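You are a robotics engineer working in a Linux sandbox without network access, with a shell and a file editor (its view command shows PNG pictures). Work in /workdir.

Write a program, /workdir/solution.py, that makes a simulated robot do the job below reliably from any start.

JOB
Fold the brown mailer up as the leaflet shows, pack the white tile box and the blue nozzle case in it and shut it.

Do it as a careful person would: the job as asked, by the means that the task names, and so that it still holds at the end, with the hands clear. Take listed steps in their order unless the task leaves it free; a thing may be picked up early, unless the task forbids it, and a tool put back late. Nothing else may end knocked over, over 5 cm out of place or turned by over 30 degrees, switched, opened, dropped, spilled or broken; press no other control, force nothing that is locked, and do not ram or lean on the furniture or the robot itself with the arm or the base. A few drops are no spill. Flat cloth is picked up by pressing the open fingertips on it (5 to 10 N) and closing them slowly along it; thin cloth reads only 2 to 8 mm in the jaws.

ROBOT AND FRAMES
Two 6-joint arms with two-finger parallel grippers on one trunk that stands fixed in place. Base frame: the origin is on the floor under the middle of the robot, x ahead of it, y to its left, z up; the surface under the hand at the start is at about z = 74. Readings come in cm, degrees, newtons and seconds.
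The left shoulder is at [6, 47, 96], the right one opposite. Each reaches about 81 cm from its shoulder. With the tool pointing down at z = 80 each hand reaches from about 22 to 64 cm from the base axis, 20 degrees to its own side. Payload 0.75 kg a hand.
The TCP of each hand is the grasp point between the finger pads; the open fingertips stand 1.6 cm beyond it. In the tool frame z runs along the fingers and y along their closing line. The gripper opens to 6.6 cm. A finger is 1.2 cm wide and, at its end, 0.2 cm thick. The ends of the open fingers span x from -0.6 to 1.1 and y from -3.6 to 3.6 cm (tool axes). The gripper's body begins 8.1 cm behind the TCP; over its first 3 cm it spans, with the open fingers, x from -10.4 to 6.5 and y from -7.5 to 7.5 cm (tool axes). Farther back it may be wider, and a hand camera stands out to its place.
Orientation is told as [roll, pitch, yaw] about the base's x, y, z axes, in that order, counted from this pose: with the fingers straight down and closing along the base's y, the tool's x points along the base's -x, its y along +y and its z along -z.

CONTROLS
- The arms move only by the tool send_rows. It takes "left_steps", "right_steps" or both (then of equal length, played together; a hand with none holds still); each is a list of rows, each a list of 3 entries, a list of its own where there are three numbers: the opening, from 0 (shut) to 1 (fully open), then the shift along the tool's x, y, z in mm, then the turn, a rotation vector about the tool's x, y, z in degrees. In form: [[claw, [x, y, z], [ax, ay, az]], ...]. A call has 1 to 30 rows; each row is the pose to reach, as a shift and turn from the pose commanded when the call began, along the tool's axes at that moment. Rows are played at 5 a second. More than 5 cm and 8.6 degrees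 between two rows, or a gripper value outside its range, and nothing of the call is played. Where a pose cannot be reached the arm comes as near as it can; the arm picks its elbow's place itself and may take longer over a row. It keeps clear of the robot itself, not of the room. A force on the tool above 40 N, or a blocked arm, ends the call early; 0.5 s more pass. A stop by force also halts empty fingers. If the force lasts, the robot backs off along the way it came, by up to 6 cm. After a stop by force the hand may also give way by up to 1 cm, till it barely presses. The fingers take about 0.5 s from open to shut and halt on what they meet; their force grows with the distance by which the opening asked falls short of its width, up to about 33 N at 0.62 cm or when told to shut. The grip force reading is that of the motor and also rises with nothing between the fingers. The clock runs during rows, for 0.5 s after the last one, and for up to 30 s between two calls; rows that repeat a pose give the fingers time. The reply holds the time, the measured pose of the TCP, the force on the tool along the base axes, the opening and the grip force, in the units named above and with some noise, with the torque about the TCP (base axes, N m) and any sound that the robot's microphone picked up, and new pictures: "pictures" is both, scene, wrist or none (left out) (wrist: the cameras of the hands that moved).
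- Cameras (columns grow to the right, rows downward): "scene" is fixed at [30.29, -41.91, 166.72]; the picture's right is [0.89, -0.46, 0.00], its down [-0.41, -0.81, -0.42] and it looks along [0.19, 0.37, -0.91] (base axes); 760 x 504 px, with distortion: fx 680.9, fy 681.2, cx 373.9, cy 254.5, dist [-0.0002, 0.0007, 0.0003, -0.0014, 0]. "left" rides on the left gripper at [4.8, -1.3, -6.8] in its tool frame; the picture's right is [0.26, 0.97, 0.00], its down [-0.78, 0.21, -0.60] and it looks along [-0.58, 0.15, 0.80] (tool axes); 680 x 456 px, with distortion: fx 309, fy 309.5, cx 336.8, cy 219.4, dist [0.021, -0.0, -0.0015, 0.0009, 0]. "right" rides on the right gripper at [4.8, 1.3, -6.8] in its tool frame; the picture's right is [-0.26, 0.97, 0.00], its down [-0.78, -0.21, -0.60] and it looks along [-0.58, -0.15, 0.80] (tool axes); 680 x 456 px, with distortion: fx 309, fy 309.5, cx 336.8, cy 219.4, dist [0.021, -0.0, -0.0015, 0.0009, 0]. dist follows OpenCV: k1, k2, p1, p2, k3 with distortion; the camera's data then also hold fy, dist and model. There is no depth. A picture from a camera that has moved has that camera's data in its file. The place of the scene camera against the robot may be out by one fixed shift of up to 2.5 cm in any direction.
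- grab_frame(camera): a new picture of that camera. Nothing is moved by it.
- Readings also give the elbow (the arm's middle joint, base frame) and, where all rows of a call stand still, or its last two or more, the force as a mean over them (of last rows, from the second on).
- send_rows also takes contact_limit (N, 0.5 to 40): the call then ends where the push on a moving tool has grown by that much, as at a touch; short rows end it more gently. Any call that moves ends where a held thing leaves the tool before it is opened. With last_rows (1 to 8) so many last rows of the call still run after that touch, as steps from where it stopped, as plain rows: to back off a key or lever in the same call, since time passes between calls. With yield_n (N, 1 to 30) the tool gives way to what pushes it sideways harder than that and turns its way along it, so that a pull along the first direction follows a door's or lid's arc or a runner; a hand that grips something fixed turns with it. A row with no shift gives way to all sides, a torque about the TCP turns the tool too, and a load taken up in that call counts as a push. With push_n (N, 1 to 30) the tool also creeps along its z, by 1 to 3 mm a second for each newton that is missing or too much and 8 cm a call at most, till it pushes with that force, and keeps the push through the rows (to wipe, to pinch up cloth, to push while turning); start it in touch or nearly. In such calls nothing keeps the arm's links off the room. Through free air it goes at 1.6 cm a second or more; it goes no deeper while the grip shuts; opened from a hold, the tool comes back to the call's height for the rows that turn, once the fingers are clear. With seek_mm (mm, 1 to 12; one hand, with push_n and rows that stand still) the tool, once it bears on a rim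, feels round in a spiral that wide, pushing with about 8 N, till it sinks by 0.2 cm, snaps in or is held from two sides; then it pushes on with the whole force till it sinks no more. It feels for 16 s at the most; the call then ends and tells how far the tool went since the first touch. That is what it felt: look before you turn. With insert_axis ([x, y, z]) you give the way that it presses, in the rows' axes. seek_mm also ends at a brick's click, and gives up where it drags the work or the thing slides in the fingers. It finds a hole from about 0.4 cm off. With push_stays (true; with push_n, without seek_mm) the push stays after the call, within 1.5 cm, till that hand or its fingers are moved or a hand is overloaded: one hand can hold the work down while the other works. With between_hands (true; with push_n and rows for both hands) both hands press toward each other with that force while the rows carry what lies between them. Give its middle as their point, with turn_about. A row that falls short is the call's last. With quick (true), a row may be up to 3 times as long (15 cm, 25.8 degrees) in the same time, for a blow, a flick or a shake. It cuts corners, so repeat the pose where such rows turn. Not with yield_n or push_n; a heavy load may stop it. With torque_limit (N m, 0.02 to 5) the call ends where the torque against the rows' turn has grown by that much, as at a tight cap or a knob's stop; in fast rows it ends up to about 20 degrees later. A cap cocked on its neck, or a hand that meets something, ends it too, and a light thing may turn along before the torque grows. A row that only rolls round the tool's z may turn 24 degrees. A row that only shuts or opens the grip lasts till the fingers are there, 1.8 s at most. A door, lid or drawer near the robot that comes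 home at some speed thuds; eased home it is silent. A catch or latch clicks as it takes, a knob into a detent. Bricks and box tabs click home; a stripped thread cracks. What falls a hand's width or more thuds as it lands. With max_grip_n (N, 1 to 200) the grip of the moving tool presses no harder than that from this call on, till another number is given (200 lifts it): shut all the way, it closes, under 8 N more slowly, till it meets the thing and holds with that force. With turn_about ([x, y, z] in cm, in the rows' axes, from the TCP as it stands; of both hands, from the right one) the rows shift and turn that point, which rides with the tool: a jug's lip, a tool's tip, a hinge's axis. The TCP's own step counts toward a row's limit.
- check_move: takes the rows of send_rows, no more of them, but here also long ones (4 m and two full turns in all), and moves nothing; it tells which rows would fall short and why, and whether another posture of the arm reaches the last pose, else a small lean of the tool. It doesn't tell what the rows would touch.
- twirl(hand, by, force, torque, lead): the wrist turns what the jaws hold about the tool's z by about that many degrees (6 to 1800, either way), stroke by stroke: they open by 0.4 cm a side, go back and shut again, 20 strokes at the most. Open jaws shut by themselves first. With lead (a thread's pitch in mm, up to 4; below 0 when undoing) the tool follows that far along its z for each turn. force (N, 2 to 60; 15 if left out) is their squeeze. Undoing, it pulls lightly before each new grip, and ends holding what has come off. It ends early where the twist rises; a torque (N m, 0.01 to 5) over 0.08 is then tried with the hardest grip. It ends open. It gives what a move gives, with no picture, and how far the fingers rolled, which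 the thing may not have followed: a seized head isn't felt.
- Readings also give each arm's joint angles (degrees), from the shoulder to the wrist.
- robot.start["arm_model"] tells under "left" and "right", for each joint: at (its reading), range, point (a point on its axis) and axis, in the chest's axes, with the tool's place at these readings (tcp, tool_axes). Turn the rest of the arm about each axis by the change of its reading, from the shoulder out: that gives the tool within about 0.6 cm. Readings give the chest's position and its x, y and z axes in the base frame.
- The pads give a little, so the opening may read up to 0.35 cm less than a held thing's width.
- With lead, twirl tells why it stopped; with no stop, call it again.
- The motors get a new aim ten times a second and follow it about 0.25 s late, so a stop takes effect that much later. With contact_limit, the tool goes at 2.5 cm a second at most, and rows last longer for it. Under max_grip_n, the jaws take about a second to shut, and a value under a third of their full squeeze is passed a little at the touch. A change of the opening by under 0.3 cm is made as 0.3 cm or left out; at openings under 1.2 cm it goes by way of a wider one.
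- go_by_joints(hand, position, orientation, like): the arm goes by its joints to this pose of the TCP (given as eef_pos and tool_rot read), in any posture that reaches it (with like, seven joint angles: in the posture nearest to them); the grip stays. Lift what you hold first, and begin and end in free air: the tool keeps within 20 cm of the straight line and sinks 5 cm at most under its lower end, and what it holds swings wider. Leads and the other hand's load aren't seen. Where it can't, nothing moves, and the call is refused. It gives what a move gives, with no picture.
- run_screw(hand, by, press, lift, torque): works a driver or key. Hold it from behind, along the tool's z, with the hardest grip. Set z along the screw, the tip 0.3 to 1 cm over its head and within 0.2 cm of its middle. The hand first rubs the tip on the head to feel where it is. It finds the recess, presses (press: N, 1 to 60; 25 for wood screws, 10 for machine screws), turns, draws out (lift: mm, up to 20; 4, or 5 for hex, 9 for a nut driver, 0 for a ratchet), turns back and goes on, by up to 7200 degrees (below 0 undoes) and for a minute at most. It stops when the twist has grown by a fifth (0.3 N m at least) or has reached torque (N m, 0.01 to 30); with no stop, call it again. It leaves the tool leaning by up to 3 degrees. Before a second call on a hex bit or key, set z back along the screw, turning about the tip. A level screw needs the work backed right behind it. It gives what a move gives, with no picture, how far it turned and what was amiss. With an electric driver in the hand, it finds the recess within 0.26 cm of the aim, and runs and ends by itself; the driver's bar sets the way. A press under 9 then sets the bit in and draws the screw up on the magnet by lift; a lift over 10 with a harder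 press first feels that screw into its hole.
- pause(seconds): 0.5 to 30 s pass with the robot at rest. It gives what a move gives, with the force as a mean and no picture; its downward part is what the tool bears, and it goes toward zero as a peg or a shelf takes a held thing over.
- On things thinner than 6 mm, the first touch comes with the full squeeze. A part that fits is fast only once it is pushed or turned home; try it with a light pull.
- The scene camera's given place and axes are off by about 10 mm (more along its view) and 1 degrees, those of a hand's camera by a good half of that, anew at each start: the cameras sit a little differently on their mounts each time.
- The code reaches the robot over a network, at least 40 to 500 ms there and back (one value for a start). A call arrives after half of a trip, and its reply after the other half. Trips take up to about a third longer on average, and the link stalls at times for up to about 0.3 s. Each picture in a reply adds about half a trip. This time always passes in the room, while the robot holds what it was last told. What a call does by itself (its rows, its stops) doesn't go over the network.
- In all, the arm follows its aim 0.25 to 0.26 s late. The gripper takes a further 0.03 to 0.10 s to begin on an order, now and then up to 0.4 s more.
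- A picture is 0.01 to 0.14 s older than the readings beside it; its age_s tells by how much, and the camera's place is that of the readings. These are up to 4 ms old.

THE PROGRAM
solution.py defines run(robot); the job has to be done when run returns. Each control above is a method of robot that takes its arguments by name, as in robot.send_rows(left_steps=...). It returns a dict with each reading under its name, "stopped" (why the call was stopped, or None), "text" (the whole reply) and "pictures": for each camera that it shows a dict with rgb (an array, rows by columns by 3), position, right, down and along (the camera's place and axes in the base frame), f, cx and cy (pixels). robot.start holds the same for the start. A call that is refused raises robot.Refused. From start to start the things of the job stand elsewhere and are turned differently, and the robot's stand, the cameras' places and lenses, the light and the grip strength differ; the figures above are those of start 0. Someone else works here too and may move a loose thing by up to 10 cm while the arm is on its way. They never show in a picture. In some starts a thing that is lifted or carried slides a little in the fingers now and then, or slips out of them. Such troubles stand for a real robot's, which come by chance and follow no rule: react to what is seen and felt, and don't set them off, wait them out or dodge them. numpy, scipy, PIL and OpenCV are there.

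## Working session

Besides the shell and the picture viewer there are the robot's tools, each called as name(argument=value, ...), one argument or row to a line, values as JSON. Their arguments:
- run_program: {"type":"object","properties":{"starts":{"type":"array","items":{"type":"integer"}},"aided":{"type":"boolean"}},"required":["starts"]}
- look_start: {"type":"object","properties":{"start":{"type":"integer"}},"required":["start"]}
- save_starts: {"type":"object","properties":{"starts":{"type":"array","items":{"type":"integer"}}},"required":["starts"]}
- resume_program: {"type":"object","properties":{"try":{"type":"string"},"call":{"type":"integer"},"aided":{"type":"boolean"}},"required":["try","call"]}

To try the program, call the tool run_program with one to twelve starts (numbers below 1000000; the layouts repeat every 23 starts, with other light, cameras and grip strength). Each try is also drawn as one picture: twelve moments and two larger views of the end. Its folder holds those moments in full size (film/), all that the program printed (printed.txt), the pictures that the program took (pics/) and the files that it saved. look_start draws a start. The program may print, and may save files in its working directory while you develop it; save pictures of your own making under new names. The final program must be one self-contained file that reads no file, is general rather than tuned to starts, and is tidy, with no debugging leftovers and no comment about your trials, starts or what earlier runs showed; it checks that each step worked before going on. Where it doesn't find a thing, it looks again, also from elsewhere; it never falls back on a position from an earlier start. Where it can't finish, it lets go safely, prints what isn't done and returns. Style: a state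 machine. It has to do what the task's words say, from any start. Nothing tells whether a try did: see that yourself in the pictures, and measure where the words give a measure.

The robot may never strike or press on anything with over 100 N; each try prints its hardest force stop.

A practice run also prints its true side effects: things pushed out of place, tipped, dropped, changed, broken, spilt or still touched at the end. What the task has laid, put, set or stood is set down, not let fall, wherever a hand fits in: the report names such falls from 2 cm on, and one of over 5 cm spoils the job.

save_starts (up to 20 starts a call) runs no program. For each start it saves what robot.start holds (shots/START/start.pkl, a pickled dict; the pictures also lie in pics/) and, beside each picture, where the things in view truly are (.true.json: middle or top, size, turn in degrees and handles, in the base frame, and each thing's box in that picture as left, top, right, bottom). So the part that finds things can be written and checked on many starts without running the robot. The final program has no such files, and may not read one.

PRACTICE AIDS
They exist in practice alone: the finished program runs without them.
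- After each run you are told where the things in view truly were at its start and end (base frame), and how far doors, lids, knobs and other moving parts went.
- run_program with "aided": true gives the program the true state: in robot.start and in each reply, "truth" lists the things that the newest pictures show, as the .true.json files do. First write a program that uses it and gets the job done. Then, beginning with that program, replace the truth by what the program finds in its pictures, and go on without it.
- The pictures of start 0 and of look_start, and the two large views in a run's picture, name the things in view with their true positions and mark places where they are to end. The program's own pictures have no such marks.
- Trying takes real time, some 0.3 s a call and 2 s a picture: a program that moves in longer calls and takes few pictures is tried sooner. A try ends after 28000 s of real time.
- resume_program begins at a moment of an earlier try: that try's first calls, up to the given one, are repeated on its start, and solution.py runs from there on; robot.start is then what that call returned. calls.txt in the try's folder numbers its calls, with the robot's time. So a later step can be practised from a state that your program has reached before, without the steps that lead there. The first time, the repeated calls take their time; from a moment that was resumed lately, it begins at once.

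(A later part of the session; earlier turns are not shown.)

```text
truly, parts that move: brown mailer right inner wall turns from 90 (shut) to 0 (open) degrees: -0 at the start, -0 to 0.2 on the way, 0.2 at the end; brown mailer right wall top turns from 90 (shut) to 0 (open) degrees: -0 at the start, -0 to 3.8 on the way, 0.9 at the end; brown mailer right outer wall turns from 90 (shut) to 0 (open) degrees: -0 at the start, -0 to 8.5 on the way, 0.3 at the end; brown mailer left inner wall turns from 90 (shut) to 0 (open) degrees: -0 at the start, -0 to 140.4 on the way, 83 at the end; brown mailer left wall top turns from 90 (shut) to 0 (open) degrees: -0 at the start, -29 to 70.7 on the way, 4.6 at the end; brown mailer left outer wall turns from 90 (shut) to 0 (open) degrees: -0 at the start, -0 to 91.4 on the way, 51.6 at the end; brown mailer left front ear turns from 90 (shut) to 0 (open) degrees: -0 at the start, -0 to 172 on the way, 88.8 at the end; brown mailer right back ear turns from 90 (shut) to 0 (open) degrees: 0 at the start, 0 to 118.2 on the way, 59.1 at the end

start 3: the program ran to its end; ended at 864 s after 509 calls; force stops 0; side effects: none; picture: runs/051_start3/film.png
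truly, at the start (base frame, cm): brown mailer middle [27.4, -4.7, 74.1], turned -101.0 degrees; white tile box middle [35.5, 32.3, 74.8], turned -103.0 degrees; brown mailer inside top [27.8, -4.8, 74.3], turned -101.0 degrees; blue nozzle case middle [32.9, -29.4, 74.9], turned -93.0 degrees; brown mailer left inner wall middle [30.8, 13.0, 74.1], turned to -0.0 degrees (shut 90.0, open 0.0); brown mailer left wall top middle [30.2, 9.8, 74.1], turned to -0.0 degrees (shut 90.0, open 0.0); brown mailer left back ear middle [36.7, 3.6, 74.1], turned to 0.0 degrees (shut 90.0, open 0.0); brown mailer left outer wall middle [29.6, 6.5, 74.1], turned to -0.0 degrees (shut 90.0, open 0.0); brown mailer left lid wing middle [44.1, 1.6, 74.1], turned to 0.0 degrees (shut 90.0, open 0.0); brown mailer left front ear middle [21.9, 6.6, 74.1], turned to -0.0 degrees (shut 90.0, open 0.0); brown mailer right back ear middle [32.8, -16.0, 74.1], turned to 0.0 degrees (shut 90.0, open 0.0); brown mailer back wall middle [34.9, -6.2, 74.1], turned to -0.0 degrees (shut 90.0, open 0.0); brown mailer right outer wall middle [25.2, -15.9, 74.1], turned to -0.0 degrees (shut 90.0, open 0.0); brown mailer right lid wing middle [40.5, -16.9, 74.1], turned to 0.0 degrees (shut 90.0, open 0.0); brown mailer lid middle [42.3, -7.7, 74.1], turned to -0.0 degrees (shut 90.0, open 0.0); brown mailer right wall top middle [24.5, -19.2, 74.1], turned to -0.0 degrees (shut 90.0, open 0.0)
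truly, at the end (base frame, cm): brown mailer left wall top middle [35.2, 8.4, 80.3], turned to 90.0 degrees (shut 90.0, open 0.0); brown mailer right wall top middle [35.3, -7.7, 80.3], turned to 90.2 degrees (shut 90.0, open 0.0); brown mailer left outer wall middle [35.2, 8.7, 77.2], turned to 89.5 degrees (shut 90.0, open 0.0); brown mailer right outer wall middle [35.3, -8.0, 77.2], turned to 89.5 degrees (shut 90.0, open 0.0); brown mailer left inner wall middle [35.2, 8.0, 77.3], turned to 89.3 degrees (shut 90.0, open 0.0); brown mailer left lid wing middle [35.4, 7.5, 77.8], turned to 91.3 degrees (shut 90.0, open 0.0); brown mailer right lid wing middle [35.5, -6.9, 77.8], turned to 89.6 degrees (shut 90.0, open 0.0); brown mailer right inner wall middle [35.3, -7.3, 77.3], turned to 89.1 degrees (shut 90.0, open 0.0); brown mailer lid middle [35.2, 0.3, 80.0], turned to 91.5 degrees (shut 90.0, open 0.0); brown mailer front wall middle [30.5, 0.3, 77.2], turned to 89.2 degrees (shut 90.0, open 0.0); brown mailer tuck flap middle [30.8, 0.3, 77.1], turned to 88.1 degrees (shut 90.0, open 0.0); brown mailer back wall middle [39.8, 0.4, 77.2], turned to 91.3 degrees (shut 90.0, open 0.0)
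truly, parts that move: brown mailer left inner wall turns from 90 (shut) to 0 (open) degrees: -0 at the start, -0 to 121.4 on the way, 89.3 at the end; brown mailer left wall top turns from 90 (shut) to 0 (open) degrees: -0 at the start, -0 to 90.6 on the way, 90 at the end; brown mailer left back ear turns from 90 (shut) to 0 (open) degrees: 0 at the start, -6.2 to 116.3 on the way, 89.4 at the end; brown mailer left outer wall turns from 90 (shut) to 0 (open) degrees: -0 at the start, -0 to 90.5 on the way, 89.5 at the end; brown mailer left lid wing turns from 90 (shut) to 0 (open) degrees: 0 at the start, -1.5 to 172 on the way, 91.3 at the end; brown mailer left front ear turns from 90 (shut) to 0 (open) degrees: -0 at the start, -0 to 172 on the way, 89.4 at the end; brown mailer right back ear turns from 90 (shut) to 0 (open) degrees: 0 at the start, -6.2 to 172 on the way, 89.4 at the end; brown mailer back wall turns from 90 (shut) to 0 (open) degrees: -0 at the start, -0 to 138.5 on the way, 91.3 at the end

start 4: the program ran to its end; ended at 776 s after 468 calls; force stops 0; side effects: none; picture: runs/051_start4/film.png
truly, at the start (base frame, cm): brown mailer middle [38.1, -17.0, 74.1], turned -98.0 degrees; white tile box middle [50.1, 10.6, 74.8], turned -98.0 degrees; brown mailer inside top [38.5, -17.1, 74.3], turned -98.0 degrees; blue nozzle case middle [51.2, -37.5, 74.9], turned -77.0 degrees; brown mailer left front ear middle [32.2, -6.0, 74.1], turned to -0.0 degrees (shut 90.0, open 0.0); brown mailer left wall top middle [40.3, -2.4, 74.1], turned to -0.0 degrees (shut 90.0, open 0.0); brown mailer left inner wall middle [40.8, 0.9, 74.1], turned to -0.0 degrees (shut 90.0, open 0.0); brown mailer left outer wall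 middle [39.8, -5.7, 74.1], turned to -0.0 degrees (shut 90.0, open 0.0); brown mailer front wall middle [30.6, -15.9, 74.1], turned to 0.0 degrees (shut 90.0, open 0.0); brown mailer right wall top middle [36.0, -31.6, 74.1], turned to -0.0 degrees (shut 90.0, open 0.0); brown mailer right back ear middle [44.1, -28.0, 74.1], turned to 0.0 degrees (shut 90.0, open 0.0); brown mailer right outer wall middle [36.5, -28.3, 74.1], turned to -0.0 degrees (shut 90.0, open 0.0); brown mailer right inner wall middle [35.5, -34.9, 74.1], turned to -0.0 degrees (shut 90.0, open 0.0); brown mailer left back ear middle [47.1, -8.2, 74.1], turned to 0.0 degrees (shut 90.0, open 0.0); brown mailer right lid wing middle [51.8, -28.5, 74.1], turned to 0.0 degrees (shut 90.0, open 0.0); brown mailer right front ear middle [29.2, -25.8, 74.1], turned to -0.0 degrees (shut 90.0, open 0.0)
truly, at the end (base frame, cm): brown mailer right wall top middle [36.3, -8.1, 80.2], turned to 94.7 degrees (shut 90.0, open 0.0); brown mailer left wall top middle [36.5, 7.9, 80.3], turned to 87.4 degrees (shut 90.0, open 0.0); brown mailer right outer wall middle [36.3, -8.4, 77.2], turned to 89.6 degrees (shut 90.0, open 0.0); brown mailer left outer wall middle [36.6, 8.3, 77.2], turned to 89.5 degrees (shut 90.0, open 0.0); brown mailer right lid wing middle [36.5, -7.3, 77.8], turned to 89.1 degrees (shut 90.0, open 0.0); brown mailer right inner wall middle [36.3, -7.7, 77.2], turned to 84.6 degrees (shut 90.0, open 0.0); brown mailer left inner wall middle [36.5, 7.6, 77.3], turned to 91.9 degrees (shut 90.0, open 0.0); brown mailer left lid wing middle [36.7, 7.1, 77.8], turned to 90.9 degrees (shut 90.0, open 0.0); brown mailer lid middle [36.5, -0.1, 80.0], turned to 91.5 degrees (shut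 90.0, open 0.0); brown mailer front wall middle [31.7, 0.0, 77.2], turned to 89.2 degrees (shut 90.0, open 0.0); brown mailer tuck flap middle [32.0, 0.0, 77.1], turned to 88.1 degrees (shut 90.0, open 0.0); brown mailer back wall middle [41.0, -0.2, 77.2], turned to 91.3 degrees (shut 90.0, open 0.0)
truly, parts that move: brown mailer left front ear turns from 90 (shut) to 0 (open) degrees: -0 at the start, -0 to 172 on the way, 89.4 at the end; brown mailer left wall top turns from 90 (shut) to 0 (open) degrees: -0 at the start, -0 to 87.5 on the way, 87.4 at the end; brown mailer left inner wall turns from 90 (shut) to 0 (open) degrees: -0 at the start, -0 to 110.8 on the way, 91.9 at the end; brown mailer left outer wall turns from 90 (shut) to 0 (open) degrees: -0 at the start, -0 to 90.5 on the way, 89.5 at the end; brown mailer front wall turns from 90 (shut) to 0 (open) degrees: 0 at the start, 0 to 132.3 on the way, 89.2 at the end; brown mailer right wall top turns from 90 (shut) to 0 (open) degrees: -0 at the start, -0 to 98.8 on the way, 94.7 at the end; brown mailer right back ear turns from 90 (shut) to 0 (open) degrees: 0 at the start, 0 to 172 on the way, 89.4 at the end; brown mailer right outer wall turns from 90 (shut) to 0 (open) degrees: -0 at the start, -0 to 90.4 on the way, 89.6 at the end

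start 5: the program ran to its end; ended at 935 s after 593 calls; force stops 0; side effects: none; picture: runs/051_start5/film.png
truly, at the start (base frame, cm): brown mailer middle [30.4, 24.0, 74.1], turned -93.0 degrees; white tile box middle [49.8, 41.1, 74.8], turned -112.0 degrees; brown mailer inside top [30.7, 23.9, 74.3], turned -93.0 degrees; blue nozzle case middle [42.5, -11.7, 74.9], turned -131.0 degrees; brown mailer right inner wall middle [29.3, 5.9, 74.1], turned to -0.0 degrees (shut 90.0, open 0.0); brown mailer right wall top middle [29.5, 9.2, 74.1], turned to -0.0 degrees (shut 90.0, open 0.0); brown mailer right outer wall middle [29.7, 12.6, 74.1], turned to -0.0 degrees (shut 90.0, open 0.0); brown mailer left inner wall middle [31.4, 42.0, 74.1], turned to -0.0 degrees (shut 90.0, open 0.0); brown mailer right front ear middle [22.2, 14.4, 74.1], turned to -0.0 degrees (shut 90.0, open 0.0); brown mailer left wall top middle [31.2, 38.7, 74.1], turned to -0.0 degrees (shut 90.0, open 0.0); brown mailer right back ear middle [37.3, 13.5, 74.1], turned to 0.0 degrees (shut 90.0, open 0.0); brown mailer left outer wall middle [31.0, 35.4, 74.1], turned to -0.0 degrees (shut 90.0, open 0.0); brown mailer left front ear middle [23.4, 34.4, 74.1], turned to -0.0 degrees (shut 90.0, open 0.0); brown mailer left back ear middle [38.5, 33.5, 74.1], turned to 0.0 degrees (shut 90.0, open 0.0); brown mailer right lid wing middle [45.0, 13.7, 74.1], turned to 0.0 degrees (shut 90.0, open 0.0); brown mailer front wall middle [22.7, 24.4, 74.1], turned to 0.0 degrees (shut 90.0, open 0.0)
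truly, at the end (base frame, cm): brown mailer middle [35.8, 0.6, 74.1], turned -94.0 degrees; brown mailer left wall top middle [36.4, 8.6, 80.2], turned to 94.6 degrees (shut 90.0, open 0.0); brown mailer right wall top middle [35.2, -7.4, 80.2], turned to 91.8 degrees (shut 90.0, open 0.0); brown mailer left outer wall middle [36.4, 8.9, 77.2], turned to 89.6 degrees (shut 90.0, open 0.0); brown mailer right outer wall middle [35.2, -7.7, 77.2], turned to 89.6 degrees (shut 90.0, open 0.0); brown mailer left lid wing middle [36.5, 7.8, 77.8], turned to 89.7 degrees (shut 90.0, open 0.0); brown mailer left inner wall middle [36.4, 8.2, 77.2], turned to 84.7 degrees (shut 90.0, open 0.0); brown mailer right lid wing middle [35.5, -6.6, 77.8], turned to 89.0 degrees (shut 90.0, open 0.0); brown mailer right inner wall middle [35.3, -7.0, 77.3], turned to 87.5 degrees (shut 90.0, open 0.0); brown mailer lid middle [35.9, 0.6, 80.0], turned to 91.5 degrees (shut 90.0, open 0.0); brown mailer front wall middle [31.1, 0.9, 77.2], turned to 89.2 degrees (shut 90.0, open 0.0); brown mailer tuck flap middle [31.4, 0.9, 77.1], turned to 88.1 degrees (shut 90.0, open 0.0); brown mailer back wall middle [40.4, 0.3, 77.2], turned to 91.2 degrees (shut 90.0, open 0.0)
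truly, parts that move: brown mailer right inner wall turns from 90 (shut) to 0 (open) degrees: -0 at the start, -0 to 109.9 on the way, 87.5 at the end; brown mailer right wall top turns from 90 (shut) to 0 (open) degrees: -0 at the start, -0 to 98.7 on the way, 91.8 at the end; brown mailer right outer wall turns from 90 (shut) to 0 (open) degrees: -0 at the start, -0 to 90.4 on the way, 89.6 at the end; brown mailer left inner wall turns from 90 (shut) to 0 (open) degrees: -0 at the start, -0 to 108.5 on the way, 84.7 at the end; brown mailer right front ear turns from 90 (shut) to 0 (open) degrees: -0 at the start, -0 to 172 on the way, 89.4 at the end; brown mailer left wall top turns from 90 (shut) to 0 (open) degrees: -0 at the start, -0 to 94.9 on the way, 94.6 at the end; brown mailer right back ear turns from 90 (shut) to 0 (open) degrees: 0 at the start, -3.7 to 172 on the way, 89.4 at the end; brown mailer left outer wall turns from 90 (shut) to 0 (open) degrees: -0 at the start, -0 to 90.5 on the way, 89.6 at the end

start 7: the program ran to its end; ended at 341 s after 253 calls; force stops 0; side effects: none; picture: runs/051_start7/film.png
truly, at the start (base frame, cm): brown mailer middle [28.7, -6.9, 74.1], turned -96.0 degrees; white tile box middle [40.7, 14.3, 74.8], turned -46.0 degrees; brown mailer inside top [29.1, -7.0, 74.3], turned -96.0 degrees; blue nozzle case middle [46.4, -35.4, 74.9], turned -84.0 degrees; brown mailer right lid wing middle [42.8, -17.9, 74.1], turned to 0.0 degrees (shut 90.0, open 0.0); brown mailer right back ear middle [35.1, -17.7, 74.1], turned to 0.0 degrees (shut 90.0, open 0.0); brown mailer left outer wall middle [30.0, 4.4, 74.1], turned to -0.0 degrees (shut 90.0, open 0.0); brown mailer left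 front ear middle [22.3, 3.9, 74.1], turned to -0.0 degrees (shut 90.0, open 0.0); brown mailer left wall top middle [30.3, 7.8, 74.1], turned to -0.0 degrees (shut 90.0, open 0.0); brown mailer right inner wall middle [26.7, -24.9, 74.1], turned to -0.0 degrees (shut 90.0, open 0.0); brown mailer right wall top middle [27.1, -21.6, 74.1], turned to -0.0 degrees (shut 90.0, open 0.0); brown mailer left back ear middle [37.3, 2.2, 74.1], turned to 0.0 degrees (shut 90.0, open 0.0); brown mailer left inner wall middle [30.7, 11.1, 74.1], turned to -0.0 degrees (shut 90.0, open 0.0); brown mailer right outer wall middle [27.4, -18.2, 74.1], turned to -0.0 degrees (shut 90.0, open 0.0); brown mailer front wall middle [21.1, -6.1, 74.1], turned to 0.0 degrees (shut 90.0, open 0.0); brown mailer lid middle [43.9, -8.6, 74.1], turned to -0.0 degrees (shut 90.0, open 0.0)
truly, at the end (base frame, cm): brown mailer middle [28.7, -6.9, 74.1], turned -96.0 degrees; white tile box middle [51.5, 34.0, 74.8], turned -25.0 degrees; brown mailer inside top [29.1, -7.0, 74.3], turned -96.0 degrees; blue nozzle case middle [46.4, -35.4, 74.9], turned -84.0 degrees; brown mailer right inner wall middle [26.7, -24.9, 74.1], turned to -0.0 degrees (shut 90.0, open 0.0); brown mailer right wall top middle [27.1, -21.6, 74.1], turned to -0.0 degrees (shut 90.0, open 0.0); brown mailer right outer wall middle [27.4, -18.2, 74.1], turned to -0.0 degrees (shut 90.0, open 0.0); brown mailer right back ear middle [35.1, -17.7, 74.1], turned to 0.0 degrees (shut 90.0, open 0.0); brown mailer right front ear middle [20.1, -16.0, 74.1], turned to -0.0 degrees (shut 90.0, open 0.0); brown mailer right lid wing middle [42.8, -17.9, 74.1], turned to 0.0 degrees (shut 90.0, open 0.0); brown mailer left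 inner wall middle [30.7, 11.1, 74.1], turned to -0.0 degrees (shut 90.0, open 0.0); brown mailer left wall top middle [30.3, 7.8, 74.1], turned to -0.0 degrees (shut 90.0, open 0.0); brown mailer back wall middle [36.4, -7.8, 74.1], turned to -0.0 degrees (shut 90.0, open 0.0); brown mailer front wall middle [21.1, -6.1, 74.1], turned to 0.0 degrees (shut 90.0, open 0.0); brown mailer lid middle [43.9, -8.6, 74.1], turned to -0.0 degrees (shut 90.0, open 0.0); brown mailer left outer wall middle [30.0, 4.4, 74.1], turned to -0.0 degrees (shut 90.0, open 0.0)
truly, parts that move: brown mailer right lid wing turns from 90 (shut) to 0 (open) degrees: 0 at the start, 0 to 0 on the way, 0 at the end; brown mailer right back ear turns from 90 (shut) to 0 (open) degrees: 0 at the start, 0 to 0 on the way, 0 at the end; brown mailer left outer wall turns from 90 (shut) to 0 (open) degrees: -0 at the start, -0 to -0 on the way, -0 at the end; brown mailer left front ear turns from 90 (shut) to 0 (open) degrees: -0 at the start, -0 to -0 on the way, -0 at the end; brown mailer left wall top turns from 90 (shut) to 0 (open) degrees: -0 at the start, -0 to -0 on the way, -0 at the end; brown mailer right inner wall turns from 90 (shut) to 0 (open) degrees: -0 at the start, -0 to -0 on the way, -0 at the end; brown mailer right wall top turns from 90 (shut) to 0 (open) degrees: -0 at the start, -0 to -0 on the way, -0 at the end; brown mailer left back ear turns from 90 (shut) to 0 (open) degrees: 0 at the start, 0 to 0 on the way, 0 at the end

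start 8: the program ran to its end; ended at 265 s after 222 calls; force stops 0; side effects: none; picture: runs/051_start8/film.png
truly, at the start (base frame, cm): brown mailer middle [28.1, -3.3, 74.1], turned -73.0 degrees; white tile box middle [47.5, 22.8, 74.8], turned -72.0 degrees; brown mailer inside top [28.5, -3.2, 74.3], turned -73.0 degrees; blue nozzle case middle [39.6, -25.8, 74.9], turned -125.0 degrees; brown mailer right inner wall middle [33.3, -20.6, 74.1], turned to -0.0 degrees (shut 90.0, open 0.0); brown mailer right wall top middle [32.4, -17.5, 74.1], turned to -0.0 degrees (shut 90.0, open 0.0); brown mailer right outer wall middle [31.4, -14.3, 74.1], turned to -0.0 degrees (shut 90.0, open 0.0); brown mailer left back ear middle [32.4, 8.4, 74.1], turned to 0.0 degrees (shut 90.0, open 0.0); brown mailer right back ear middle [38.2, -10.7, 74.1], turned to 0.0 degrees (shut 90.0, open 0.0); brown mailer left lid wing middle [39.9, 10.1, 74.1], turned to 0.0 degrees (shut 90.0, open 0.0); brown mailer left wall top middle [23.8, 10.8, 74.1], turned to -0.0 degrees (shut 90.0, open 0.0); brown mailer left inner wall middle [22.8, 14.0, 74.1], turned to -0.0 degrees (shut 90.0, open 0.0); brown mailer left outer wall middle [24.8, 7.6, 74.1], turned to -0.0 degrees (shut 90.0, open 0.0); brown mailer right front ear middle [23.8, -15.1, 74.1], turned to -0.0 degrees (shut 90.0, open 0.0); brown mailer right lid wing middle [45.4, -7.9, 74.1], turned to 0.0 degrees (shut 90.0, open 0.0); brown mailer back wall middle [35.5, -1.1, 74.1], turned to -0.0 degrees (shut 90.0, open 0.0)
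truly, at the end (base frame, cm): brown mailer middle [28.1, -3.3, 74.1], turned -73.0 degrees; white tile box middle [47.5, 22.8, 74.8], turned -72.0 degrees; brown mailer inside top [28.5, -3.2, 74.3], turned -73.0 degrees; blue nozzle case middle [39.6, -25.8, 74.9], turned -125.0 degrees; brown mailer right inner wall middle [33.3, -20.6, 74.1], turned to -0.0 degrees (shut 90.0, open 0.0); brown mailer right wall top middle [32.4, -17.5, 74.1], turned to -0.0 degrees (shut 90.0, open 0.0); brown mailer right front ear middle [23.8, -15.1, 74.1], turned to -0.0 degrees (shut 90.0, open 0.0); brown mailer right outer wall middle [31.4, -14.3, 74.1], turned to -0.0 degrees (shut 90.0, open 0.0); brown mailer left inner wall middle [22.8, 14.0, 74.1], turned to -0.0 degrees (shut 90.0, open 0.0); brown mailer left wall top middle [23.8, 10.8, 74.1], turned to -0.0 degrees (shut 90.0, open 0.0); brown mailer right back ear middle [38.2, -10.7, 74.1], turned to 0.0 degrees (shut 90.0, open 0.0); brown mailer left back ear middle [32.4, 8.4, 74.1], turned to 0.0 degrees (shut 90.0, open 0.0); brown mailer left outer wall middle [24.8, 7.6, 74.1], turned to -0.0 degrees (shut 90.0, open 0.0); brown mailer left lid wing middle [39.9, 10.1, 74.1], turned to 0.0 degrees (shut 90.0, open 0.0); brown mailer front wall middle [20.8, -5.6, 74.1], turned to 0.0 degrees (shut 90.0, open 0.0); brown mailer right lid wing middle [45.4, -7.9, 74.1], turned to 0.0 degrees (shut 90.0, open 0.0)
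truly, parts that move: brown mailer right inner wall turns from 90 (shut) to 0 (open) degrees: -0 at the start, -0 to -0 on the way, -0 at the end; brown mailer right wall top turns from 90 (shut) to 0 (open) degrees: -0 at the start, -0 to -0 on the way, -0 at the end; brown mailer right outer wall turns from 90 (shut) to 0 (open) degrees: -0 at the start, -0 to -0 on the way, -0 at the end; brown mailer left back ear turns from 90 (shut) to 0 (open) degrees: 0 at the start, 0 to 0 on the way, 0 at the end; brown mailer right back ear turns from 90 (shut) to 0 (open) degrees: 0 at the start, 0 to 0 on the way, 0 at the end; brown mailer left lid wing turns from 90 (shut) to 0 (open) degrees: 0 at the start, 0 to 0 on the way, 0 at the end; brown mailer left wall top turns from 90 (shut) to 0 (open) degrees: -0 at the start, -0 to -0 on the way, -0 at the end; brown mailer left inner wall turns from 90 (shut) to 0 (open) degrees: -0 at the start, -0 to -0 on the way, -0 at the end

start 9: the program ran to its end; ended at 686 s after 345 calls; force stops 3, the hardest at 40 N; side effects: none; picture: runs/051_start9/film.png
truly, at the start (base frame, cm): brown mailer middle [41.0, -14.8, 74.1], turned -106.0 degrees; white tile box middle [44.5, 15.1, 74.8], turned -78.0 degrees; brown mailer inside top [41.4, -14.9, 74.3], turned -106.0 degrees; blue nozzle case middle [48.6, -41.2, 74.9], turned -119.0 degrees; brown mailer left front ear middle [36.5, -3.2, 74.1], turned to -0.0 degrees (shut 90.0, open 0.0); brown mailer left wall top middle [45.0, -0.6, 74.1], turned to -0.0 degrees (shut 90.0, open 0.0); brown mailer left inner wall middle [45.9, 2.6, 74.1], turned to -0.0 degrees (shut 90.0, open 0.0); brown mailer left outer wall middle [44.1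, -3.8, 74.1], turned to -0.0 degrees (shut 90.0, open 0.0); brown mailer right inner wall middle [36.2, -32.2, 74.1], turned to -0.0 degrees (shut 90.0, open 0.0); brown mailer right wall top middle [37.1, -29.1, 74.1], turned to -0.0 degrees (shut 90.0, open 0.0); brown mailer right back ear middle [45.6, -26.5, 74.1], turned to 0.0 degrees (shut 90.0, open 0.0); brown mailer right outer wall middle [38.0, -25.8, 74.1], turned to -0.0 degrees (shut 90.0, open 0.0); brown mailer front wall middle [33.7, -12.8, 74.1], turned to 0.0 degrees (shut 90.0, open 0.0); brown mailer right lid wing middle [53.1, -28.0, 74.1], turned to 0.0 degrees (shut 90.0, open 0.0); brown mailer left back ear middle [51.0, -7.2, 74.1], turned to 0.0 degrees (shut 90.0, open 0.0); brown mailer right front ear middle [31.1, -22.4, 74.1], turned to -0.0 degrees (shut 90.0, open 0.0)
truly, at the end (base frame, cm): brown mailer middle [34.3, -2.3, 75.9], turned -86.0 degrees; white tile box middle [52.9, 31.5, 74.8], turned -26.0 degrees; brown mailer inside top [34.7, -2.2, 75.9], turned -86.0 degrees; blue nozzle case middle [48.6, -41.2, 74.9], turned -119.0 degrees; brown mailer right inner wall middle [35.5, -20.3, 76.1], turned to 0.5 degrees (shut 90.0, open 0.0); brown mailer right front ear middle [32.5, -10.5, 80.6], turned to 87.3 degrees (shut 90.0, open 0.0); brown mailer right wall top middle [35.2, -17.0, 76.0], turned to 0.9 degrees (shut 90.0, open 0.0); brown mailer left wall top middle [35.4, 10.2, 80.5], turned to 5.1 degrees (shut 90.0, open 0.0); brown mailer right outer wall middle [35.0, -13.7, 76.0], turned to 0.1 degrees (shut 90.0, open 0.0); brown mailer left inner wall middle [36.4, 8.2, 82.6], turned to 82.4 degrees (shut 90.0, open 0.0); brown mailer left outer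 wall middle [34.6, 8.0, 78.1], turned to 50.8 degrees (shut 90.0, open 0.0); brown mailer left front ear middle [31.5, 5.3, 80.5], turned to 97.8 degrees (shut 90.0, open 0.0); brown mailer right back ear middle [41.7, -11.8, 75.7], turned to 6.7 degrees (shut 90.0, open 0.0); brown mailer front wall middle [30.0, -2.5, 80.7], turned to 68.3 degrees (shut 90.0, open 0.0); brown mailer left back ear middle [39.8, 7.1, 77.0], turned to 59.6 degrees (shut 90.0, open 0.0); brown mailer right lid wing middle [48.9, -10.8, 76.2], turned to 1.1 degrees (shut 90.0, open 0.0)
truly, parts that move: brown mailer left front ear turns from 90 (shut) to 0 (open) degrees: -0 at the start, -0.1 to 172 on the way, 97.8 at the end; brown mailer left wall top turns from 90 (shut) to 0 (open) degrees: -0 at the start, -31.9 to 79.6 on the way, 5.1 at the end; brown mailer left inner wall turns from 90 (shut) to 0 (open) degrees: -0 at the start, -0 to 142.8 on the way, 82.4 at the end; brown mailer left outer wall turns from 90 (shut) to 0 (open) degrees: -0 at the start, -0 to 91.5 on the way, 50.8 at the end; brown mailer right inner wall turns from 90 (shut) to 0 (open) degrees: -0 at the start, -0 to 0.5 on the way, 0.5 at the end; brown mailer right wall top turns from 90 (shut) to 0 (open) degrees: -0 at the start, -0 to 2.6 on the way, 0.9 at the end; brown mailer right back ear turns from 90 (shut) to 0 (open) degrees: 0 at the start, 0 to 14.3 on the way, 6.7 at the end; brown mailer right outer wall turns from 90 (shut) to 0 (open) degrees: -0 at the start, -0 to 5.7 on the way, 0.1 at the end

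start 10: the program ran to its end; ended at 342 s after 249 calls; force stops 0; side effects: none; picture: runs/051_start10/film.png
truly, at the start (base frame, cm): brown mailer middle [31.0, -5.9, 74.1], turned -107.0 degrees; white tile box middle [26.8, 22.7, 74.8], turned -43.0 degrees; brown mailer inside top [31.4, -6.0, 74.3], turned -107.0 degrees; blue nozzle case middle [32.5, -38.1, 74.9], turned -129.0 degrees; brown mailer left front ear middle [26.6, 5.8, 74.1], turned to -0.0 degrees (shut 90.0, open 0.0); brown mailer right lid wing middle [42.9, -19.2, 74.1], turned to 0.0 degrees (shut 90.0, open 0.0); brown mailer left outer wall middle [34.3, 5.0, 74.1], turned to -0.0 degrees (shut 90.0, open 0.0); brown mailer left wall top middle [35.2, 8.3, 74.1], turned to -0.0 degrees (shut 90.0, open 0.0); brown mailer front wall middle [23.7, -3.7, 74.1], turned to 0.0 degrees (shut 90.0, open 0.0); brown mailer left inner wall middle [36.2, 11.4, 74.1], turned to -0.0 degrees (shut 90.0, open 0.0); brown mailer right back ear middle [35.4, -17.6, 74.1], turned to 0.0 degrees (shut 90.0, open 0.0); brown mailer left back ear middle [41.1, 1.5, 74.1], turned to 0.0 degrees (shut 90.0, open 0.0); brown mailer right inner wall middle [25.9, -23.2, 74.1], turned to -0.0 degrees (shut 90.0, open 0.0); brown mailer back wall middle [38.4, -8.1, 74.1], turned to -0.0 degrees (shut 90.0, open 0.0); brown mailer right wall top middle [26.8, -20.1, 74.1], turned to -0.0 degrees (shut 90.0, open 0.0); brown mailer tuck flap middle [52.5, -12.3, 74.1], turned to -0.0 degrees (shut 90.0, open 0.0)
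truly, at the end (base frame, cm): brown mailer middle [31.0, -5.9, 74.1], turned -107.0 degrees; white tile box middle [31.8, 41.9, 74.8], turned -26.0 degrees; brown mailer inside top [31.4, -6.0, 74.3], turned -107.0 degrees; blue nozzle case middle [32.5, -38.1, 74.9], turned -129.0 degrees; brown mailer right inner wall middle [25.9, -23.2, 74.1], turned to -0.0 degrees (shut 90.0, open 0.0); brown mailer right wall top middle [26.8, -20.1, 74.1], turned to -0.0 degrees (shut 90.0, open 0.0); brown mailer right outer wall middle [27.8, -16.8, 74.1], turned to -0.0 degrees (shut 90.0, open 0.0); brown mailer right back ear middle [35.4, -17.6, 74.1], turned to 0.0 degrees (shut 90.0, open 0.0); brown mailer right front ear middle [20.9, -13.4, 74.1], turned to -0.0 degrees (shut 90.0, open 0.0); brown mailer right lid wing middle [42.9, -19.2, 74.1], turned to 0.0 degrees (shut 90.0, open 0.0); brown mailer left inner wall middle [36.2, 11.4, 74.1], turned to -0.0 degrees (shut 90.0, open 0.0); brown mailer left wall top middle [35.2, 8.3, 74.1], turned to -0.0 degrees (shut 90.0, open 0.0); brown mailer back wall middle [38.4, -8.1, 74.1], turned to -0.0 degrees (shut 90.0, open 0.0); brown mailer left front ear middle [26.6, 5.8, 74.1], turned to -0.0 degrees (shut 90.0, open 0.0); brown mailer lid middle [45.6, -10.2, 74.1], turned to -0.0 degrees (shut 90.0, open 0.0); brown mailer front wall middle [23.7, -3.7, 74.1], turned to 0.0 degrees (shut 90.0, open 0.0)
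truly, parts that move: brown mailer left front ear turns from 90 (shut) to 0 (open) degrees: -0 at the start, -0 to -0 on the way, -0 at the end; brown mailer right lid wing turns from 90 (shut) to 0 (open) degrees: 0 at the start, 0 to 0 on the way, 0 at the end; brown mailer left outer wall turns from 90 (shut) to 0 (open) degrees: -0 at the start, -0 to -0 on the way, -0 at the end; brown mailer left wall top turns from 90 (shut) to 0 (open) degrees: -0 at the start, -0 to -0 on the way, -0 at the end; brown mailer front wall turns from 90 (shut) to 0 (open) degrees: 0 at the start, 0 to 0 on the way, 0 at the end; brown mailer left inner wall turns from 90 (shut) to 0 (open) degrees: -0 at the start, -0 to -0 on the way, -0 at the end; brown mailer right back ear turns from 90 (shut) to 0 (open) degrees: 0 at the start, 0 to 0 on the way, 0 at the end; brown mailer left back ear turns from 90 (shut) to 0 (open) degrees: 0 at the start, 0 to 0 on the way, 0 at the end

start 11: the program ran to its end; ended at 988 s after 521 calls; force stops 0; side effects: none; picture: runs/051_start11/film.png
truly, at the start (base frame, cm): brown mailer middle [32.0, 5.1, 74.1], turned -94.0 degrees; white tile box middle [40.5, 28.8, 74.8], turned -66.0 degrees; brown mailer inside top [32.4, 5.1, 74.3], turned -94.0 degrees; blue nozzle case middle [42.2, -24.0, 74.9], turned -121.0 degrees; brown mailer right inner wall middle [30.8, -13.0, 74.1], turned to -0.0 degrees (shut 90.0, open 0.0); brown mailer right wall top middle [31.0, -9.7, 74.1], turned to -0.0 degrees (shut 90.0, open 0.0); brown mailer left inner wall middle [33.2, 23.1, 74.1], turned to -0.0 degrees (shut 90.0, open 0.0); brown mailer right outer wall middle [31.2, -6.3, 74.1], turned to -0.0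 degrees (shut 90.0, open 0.0); brown mailer right back ear middle [38.9, -5.4, 74.1], turned to 0.0 degrees (shut 90.0, open 0.0); brown mailer left wall top middle [33.0, 19.8, 74.1], turned to -0.0 degrees (shut 90.0, open 0.0); brown mailer left back ear middle [40.2, 14.6, 74.1], turned to 0.0 degrees (shut 90.0, open 0.0); brown mailer left outer wall middle [32.8, 16.5, 74.1], turned to -0.0 degrees (shut 90.0, open 0.0); brown mailer right front ear middle [23.8, -4.4, 74.1], turned to -0.0 degrees (shut 90.0, open 0.0); brown mailer left lid wing middle [47.8, 13.5, 74.1], turned to 0.0 degrees (shut 90.0, open 0.0); brown mailer right lid wing middle [46.5, -5.3, 74.1], turned to 0.0 degrees (shut 90.0, open 0.0); brown mailer back wall middle [39.7, 4.6, 74.1], turned to -0.0 degrees (shut 90.0, open 0.0)
truly, at the end (base frame, cm): brown mailer middle [36.0, -1.2, 74.1], turned -93.0 degrees; brown mailer right wall top middle [35.5, -9.2, 80.2], turned to 92.0 degrees (shut 90.0, open 0.0); brown mailer right outer wall middle [35.5, -9.6, 77.2], turned to 89.6 degrees (shut 90.0, open 0.0); brown mailer left wall top middle [36.4, 6.8, 80.2], turned to 94.2 degrees (shut 90.0, open 0.0); brown mailer right lid wing middle [35.8, -8.4, 77.8], turned to 91.0 degrees (shut 90.0, open 0.0); brown mailer right inner wall middle [35.6, -8.9, 77.3], turned to 87.3 degrees (shut 90.0, open 0.0); brown mailer left outer wall middle [36.5, 7.1, 77.2], turned to 89.6 degrees (shut 90.0, open 0.0); brown mailer left inner wall middle [36.4, 6.4, 77.2], turned to 85.2 degrees (shut 90.0, open 0.0); brown mailer left lid wing middle [36.6, 5.8, 77.8], turned to 92.4 degrees (shut 90.0, open 0.0); brown mailer lid middle [36.0, -1.2, 80.0], turned to 91.5 degrees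 (shut 90.0, open 0.0); brown mailer front wall middle [31.3, -1.0, 77.2], turned to 89.3 degrees (shut 90.0, open 0.0); brown mailer tuck flap middle [31.6, -1.0, 77.1], turned to 88.1 degrees (shut 90.0, open 0.0); brown mailer back wall middle [40.6, -1.5, 77.2], turned to 91.1 degrees (shut 90.0, open 0.0)
truly, parts that move: brown mailer right inner wall turns from 90 (shut) to 0 (open) degrees: -0 at the start, -0 to 117.6 on the way, 87.3 at the end; brown mailer right wall top turns from 90 (shut) to 0 (open) degrees: -0 at the start, -0 to 99 on the way, 92 at the end; brown mailer left inner wall turns from 90 (shut) to 0 (open) degrees: -0 at the start, -0 to 121.9 on the way, 85.2 at the end; brown mailer right outer wall turns from 90 (shut) to 0 (open) degrees: -0 at the start, -0 to 90.5 on the way, 89.6 at the end; brown mailer right back ear turns from 90 (shut) to 0 (open) degrees: 0 at the start, -1.4 to 172 on the way, 89.4 at the end; brown mailer left wall top turns from 90 (shut) to 0 (open) degrees: -0 at the start, -0 to 94.3 on the way, 94.2 at the end; brown mailer left back ear turns from 90 (shut) to 0 (open) degrees: 0 at the start, -1.4 to 120.8 on the way, 89.4 at the end; brown mailer left outer wall turns from 90 (shut) to 0 (open) degrees: -0 at the start, -0 to 90.5 on the way, 89.6 at the end

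start 15: the program ran to its end; ended at 493 s after 298 calls; force stops 4, the hardest at 40 N; side effects: none; picture: runs/051_start15/film.png
truly, at the start (base frame, cm): brown mailer middle [30.4, -5.7, 74.1], turned -150.0 degrees; white tile box middle [59.2, 9.2, 74.8], turned -109.0 degrees; brown mailer inside top [30.6, -6.0, 74.3], turned -150.0 degrees; blue nozzle case middle [31.2, -30.0, 74.9], turned -109.0 degrees; brown mailer right lid wing middle [29.8, -23.6, 74.1], turned to 0.0 degrees (shut 90.0, open 0.0); brown mailer tuck flap middle [41.6, -25.1, 74.1], turned to -0.0 degrees (shut 90.0, open 0.0); brown mailer lid middle [38.0, -18.9, 74.1], turned to -0.0 degrees (shut 90.0, open 0.0); brown mailer right back ear middle [25.5, -17.2, 74.1], turned to 0.0 degrees (shut 90.0, open 0.0); brown mailer back wall middle [34.3, -12.4, 74.1], turned to -0.0 degrees (shut 90.0, open 0.0); brown mailer left lid wing middle [46.1, -14.2, 74.1], turned to 0.0 degrees (shut 90.0, open 0.0); brown mailer left back ear middle [42.8, -7.3, 74.1], turned to 0.0 degrees (shut 90.0, open 0.0); brown mailer right outer wall middle [20.5, -11.4, 74.1], turned to -0.0 degrees (shut 90.0, open 0.0); brown mailer right wall top middle [17.6, -13.1, 74.1], turned to -0.0 degrees (shut 90.0, open 0.0); brown mailer right inner wall middle [14.7, -14.7, 74.1], turned to -0.0 degrees (shut 90.0, open 0.0); leaflet middle [66.5, -33.0, 87.3], turned -129.0 degrees; brown mailer left outer wall middle [40.3, 0.0, 74.1], turned to -0.0 degrees (shut 90.0, open 0.0)
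truly, at the end (base frame, cm): brown mailer middle [36.4, -2.8, 74.2], turned -78.0 degrees; white tile box middle [55.9, 27.8, 74.8], turned -25.0 degrees; brown mailer inside top [36.8, -2.7, 74.3], turned -78.0 degrees; blue nozzle case middle [31.6, -46.2, 74.9], turned -156.0 degrees; brown mailer right inner wall middle [40.3, -20.4, 74.2], turned to -0.0 degrees (shut 90.0, open 0.0); brown mailer right front ear middle [31.2, -14.2, 74.2], turned to 0.0 degrees (shut 90.0, open 0.0); brown mailer left inner wall middle [32.5, 14.9, 74.2], turned to 0.1 degrees (shut 90.0, open 0.0); brown mailer right wall top middle [39.6, -17.2, 74.2], turned to 0.2 degrees (shut 90.0, open 0.0); brown mailer right outer wall middle [38.9, -13.9, 74.2], turned to 0.0 degrees (shut 90.0, open 0.0); brown mailer left wall top middle [33.2, 11.7, 74.2], turned to 0.2 degrees (shut 90.0, open 0.0); brown mailer left outer wall middle [34.0, 8.4, 74.2], turned to 0.1 degrees (shut 90.0, open 0.0); brown mailer left front ear middle [26.9, 5.4, 74.2], turned to 0.0 degrees (shut 90.0, open 0.0); brown mailer front wall middle [28.9, -4.4, 74.2], turned to 0.5 degrees (shut 90.0, open 0.0); brown mailer left back ear middle [41.6, 8.6, 74.2], turned to 0.1 degrees (shut 90.0, open 0.0); brown mailer right back ear middle [45.9, -10.9, 74.2], turned to 0.1 degrees (shut 90.0, open 0.0); brown mailer left lid wing middle [49.2, 9.7, 74.2], turned to 0.0 degrees (shut 90.0, open 0.0)
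truly, parts that move: brown mailer right lid wing turns from 90 (shut) to 0 (open) degrees: 0 at the start, 0 to 0.1 on the way, 0.1 at the end; brown mailer tuck flap turns from 90 (shut) to 0 (open) degrees: -0 at the start, -0 to 0.1 on the way, 0.1 at the end; brown mailer lid turns from 90 (shut) to 0 (open) degrees: -0 at the start, -0 to 0.2 on the way, -0 at the end; brown mailer right back ear turns from 90 (shut) to 0 (open) degrees: 0 at the start, 0 to 0.1 on the way, 0.1 at the end; brown mailer back wall turns from 90 (shut) to 0 (open) degrees: -0 at the start, -0.4 to 0.1 on the way, 0 at the end; brown mailer left lid wing turns from 90 (shut) to 0 (open) degrees: 0 at the start, 0 to 0 on the way, 0 at the end; brown mailer left back ear turns from 90 (shut) to 0 (open) degrees: 0 at the start, 0 to 0.1 on the way, 0.1 at the end; brown mailer right outer wall turns from 90 (shut) to 0 (open) degrees: -0 at the start, -0 to 0.1 on the way, 0 at the end
```

```bash
cd /workdir; for d in runs/051_*; do echo "### $d $(grep -m1 '^== SURVEY' $d/out.txt | cut -d' ' -f5)"; grep '^TROUBLE\|^== END\|WALL' $d/out.txt | sed 's/ (the readings.*one)//; s/; the commanded pose is now the measured one//; s/the force on the tool passed its limit at//' | cut -c1-170 | uniq -c; done
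```

```text
### runs/051_start0 17:07
      1 TROUBLE its edge stays on the table at ['<lambda>:56', 'raise_front:257', 'require:25']
      1 TROUBLE a move was cut short (stopped in row 3 (right hand):  40 N at ['<lambda>:56', 'raise_front:254', 'pry:284', 'go:280', 'play:304']
      1 TROUBLE a move was cut short (out of reach) at ['<lambda>:56', 'raise_front:254', 'pry:281', 'go:280', 'play:304']
      1 == END #286 478.4s FRONT tries {'CENTRE': 3, 'CALIBRATE': 3, 'FRONT': 5}  cpu 46 rss 301 17:29
### runs/051_start1 17:06
      5 TROUBLE the tile box could not be picked up at ['make_room:162', 'park:168', 'pick:269']
      1 == END #237 275.3s CLEAR tries {'CLEAR': 5}  cpu 25 rss 302 17:18
### runs/051_start10 17:06
      5 TROUBLE the nozzle case could not be picked up at ['make_room:162', 'park:168', 'pick:269']
      1 == END #249 341.9s CLEAR tries {'CLEAR': 5}  cpu 26 rss 301 17:20
### runs/051_start11 17:07
      1 TROUBLE the tile box is not where it was put at ['<lambda>:64', 'pack:540', 'carry_in:562', 'set_down:300', 'require:25']
      1 TROUBLE it has sprung open at ['<lambda>:69', 'shut:682', 'require:25']
      1 == END #521 987.7s DONE tries {'PACK_TILES': 2, 'SHUT': 2} lW=92 rW=91 B=91 F=89 L=92 T=88 cpu 56 rss 302 18:08
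### runs/051_start15 17:07
      1 TROUBLE a move was cut short (stopped in row 2 (right hand):  40 N at ['<lambda>:56', 'raise_front:254', 'pry:284', 'go:280', 'play:304']
      1 TROUBLE a move was cut short (stopped in row 6 (right hand):  40 N at ['<lambda>:56', 'raise_front:254', 'pry:284', 'go:280', 'play:304']
      1 TROUBLE a move was cut short (stopped in row 4 (right hand):  40 N at ['<lambda>:56', 'raise_front:254', 'pry:284', 'go:280', 'play:304']
      1 TROUBLE a move was cut short (stopped in row 6 (right hand):  40 N at ['<lambda>:56', 'raise_front:254', 'pry:284', 'go:280', 'play:304']
      1 == END #298 492.4s FRONT tries {'CENTRE': 2, 'CALIBRATE': 2, 'FRONT': 5}  cpu 39 rss 304 17:29
### runs/051_start2 17:06
      1 TROUBLE its tab has not caught at ['<lambda>:60', 'fold_side:460', 'require:25']
      1 TROUBLE a move was cut short (stopped in row 5 (left hand):  40 N at ['fold_side:456', 'latch:477', 'rock:471', 'go:280', 'play:304']
      3 TROUBLE its tab has not caught at ['<lambda>:60', 'fold_side:460', 'require:25']
      1 == END #392 714.9s LEFT_SIDE tries {'LEFT_SIDE': 5} lI=83 lP=5 lO=52 lFE=89 rBE=59 rFE=76 lBE=62 F=66 B=45? L=-36? lW=17? cpu 59 rss 302 17:52
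### runs/051_start3 17:07
      1 TROUBLE the nozzle case is not where it was put at ['<lambda>:65', 'pack:540', 'carry_in:562', 'set_down:300', 'require:25']
      1 == END #509 863.6s DONE tries {'PACK_NOZZLES': 2} lW=91 B=91 rW=90 L=92 F=89 T=88 cpu 55 rss 302 18:04
### runs/051_start4 17:06
      1 TROUBLE the tile box is not where it was put at ['<lambda>:64', 'pack:540', 'carry_in:562', 'set_down:300', 'require:25']
      1 == END #468 775.9s DONE tries {'PACK_TILES': 2} F=89 rW=89 B=91 L=92 lW=91 T=88 cpu 52 rss 303 18:00
### runs/051_start5 17:07
      1 TROUBLE its edge stays on the table at ['<lambda>:56', 'raise_front:257', 'require:25']
      1 TROUBLE the tile box is not where it was put at ['<lambda>:64', 'pack:540', 'carry_in:562', 'set_down:300', 'require:25']
      1 == END #593 934.7s DONE tries {'CENTRE': 2, 'CALIBRATE': 2, 'FRONT': 3, 'PACK_TILES': 2} rW=89 F=89 B=91 lW=90 L=92 T=88 cpu 68 rss 302 18:08
### runs/051_start7 17:07
      5 TROUBLE the nozzle case could not be picked up at ['make_room:162', 'park:168', 'pick:269']
      1 == END #253 340.5s CLEAR tries {'CLEAR': 5}  cpu 28 rss 302 17:20
### runs/051_start8 17:07
      5 TROUBLE the tile box could not be picked up at ['make_room:162', 'park:168', 'pick:269']
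      1 == END #222 264.9s CLEAR tries {'CLEAR': 5}  cpu 23 rss 301 17:18
### runs/051_start9 17:07
      1 TROUBLE its tab has not caught at ['<lambda>:60', 'fold_side:460', 'require:25']
      1 TROUBLE a move was cut short (stopped in row 4 (left hand):  40 N at ['fold_side:456', 'latch:477', 'rock:471', 'go:280', 'play:304']
      2 TROUBLE a move was cut short (stopped in row 3 (left hand):  40 N at ['fold_side:456', 'latch:477', 'rock:471', 'go:280', 'play:304']
      1 TROUBLE its tab has not caught at ['<lambda>:60', 'fold_side:460', 'require:25']
      1 == END #345 685.5s LEFT_SIDE tries {'LEFT_SIDE': 5} lFE=98 lP=5 lI=82 lO=51 rBE=7 F=68 lBE=60 rFE=87 B=50? L=-38? lW=17? cpu 53 rss 302 17:47
```

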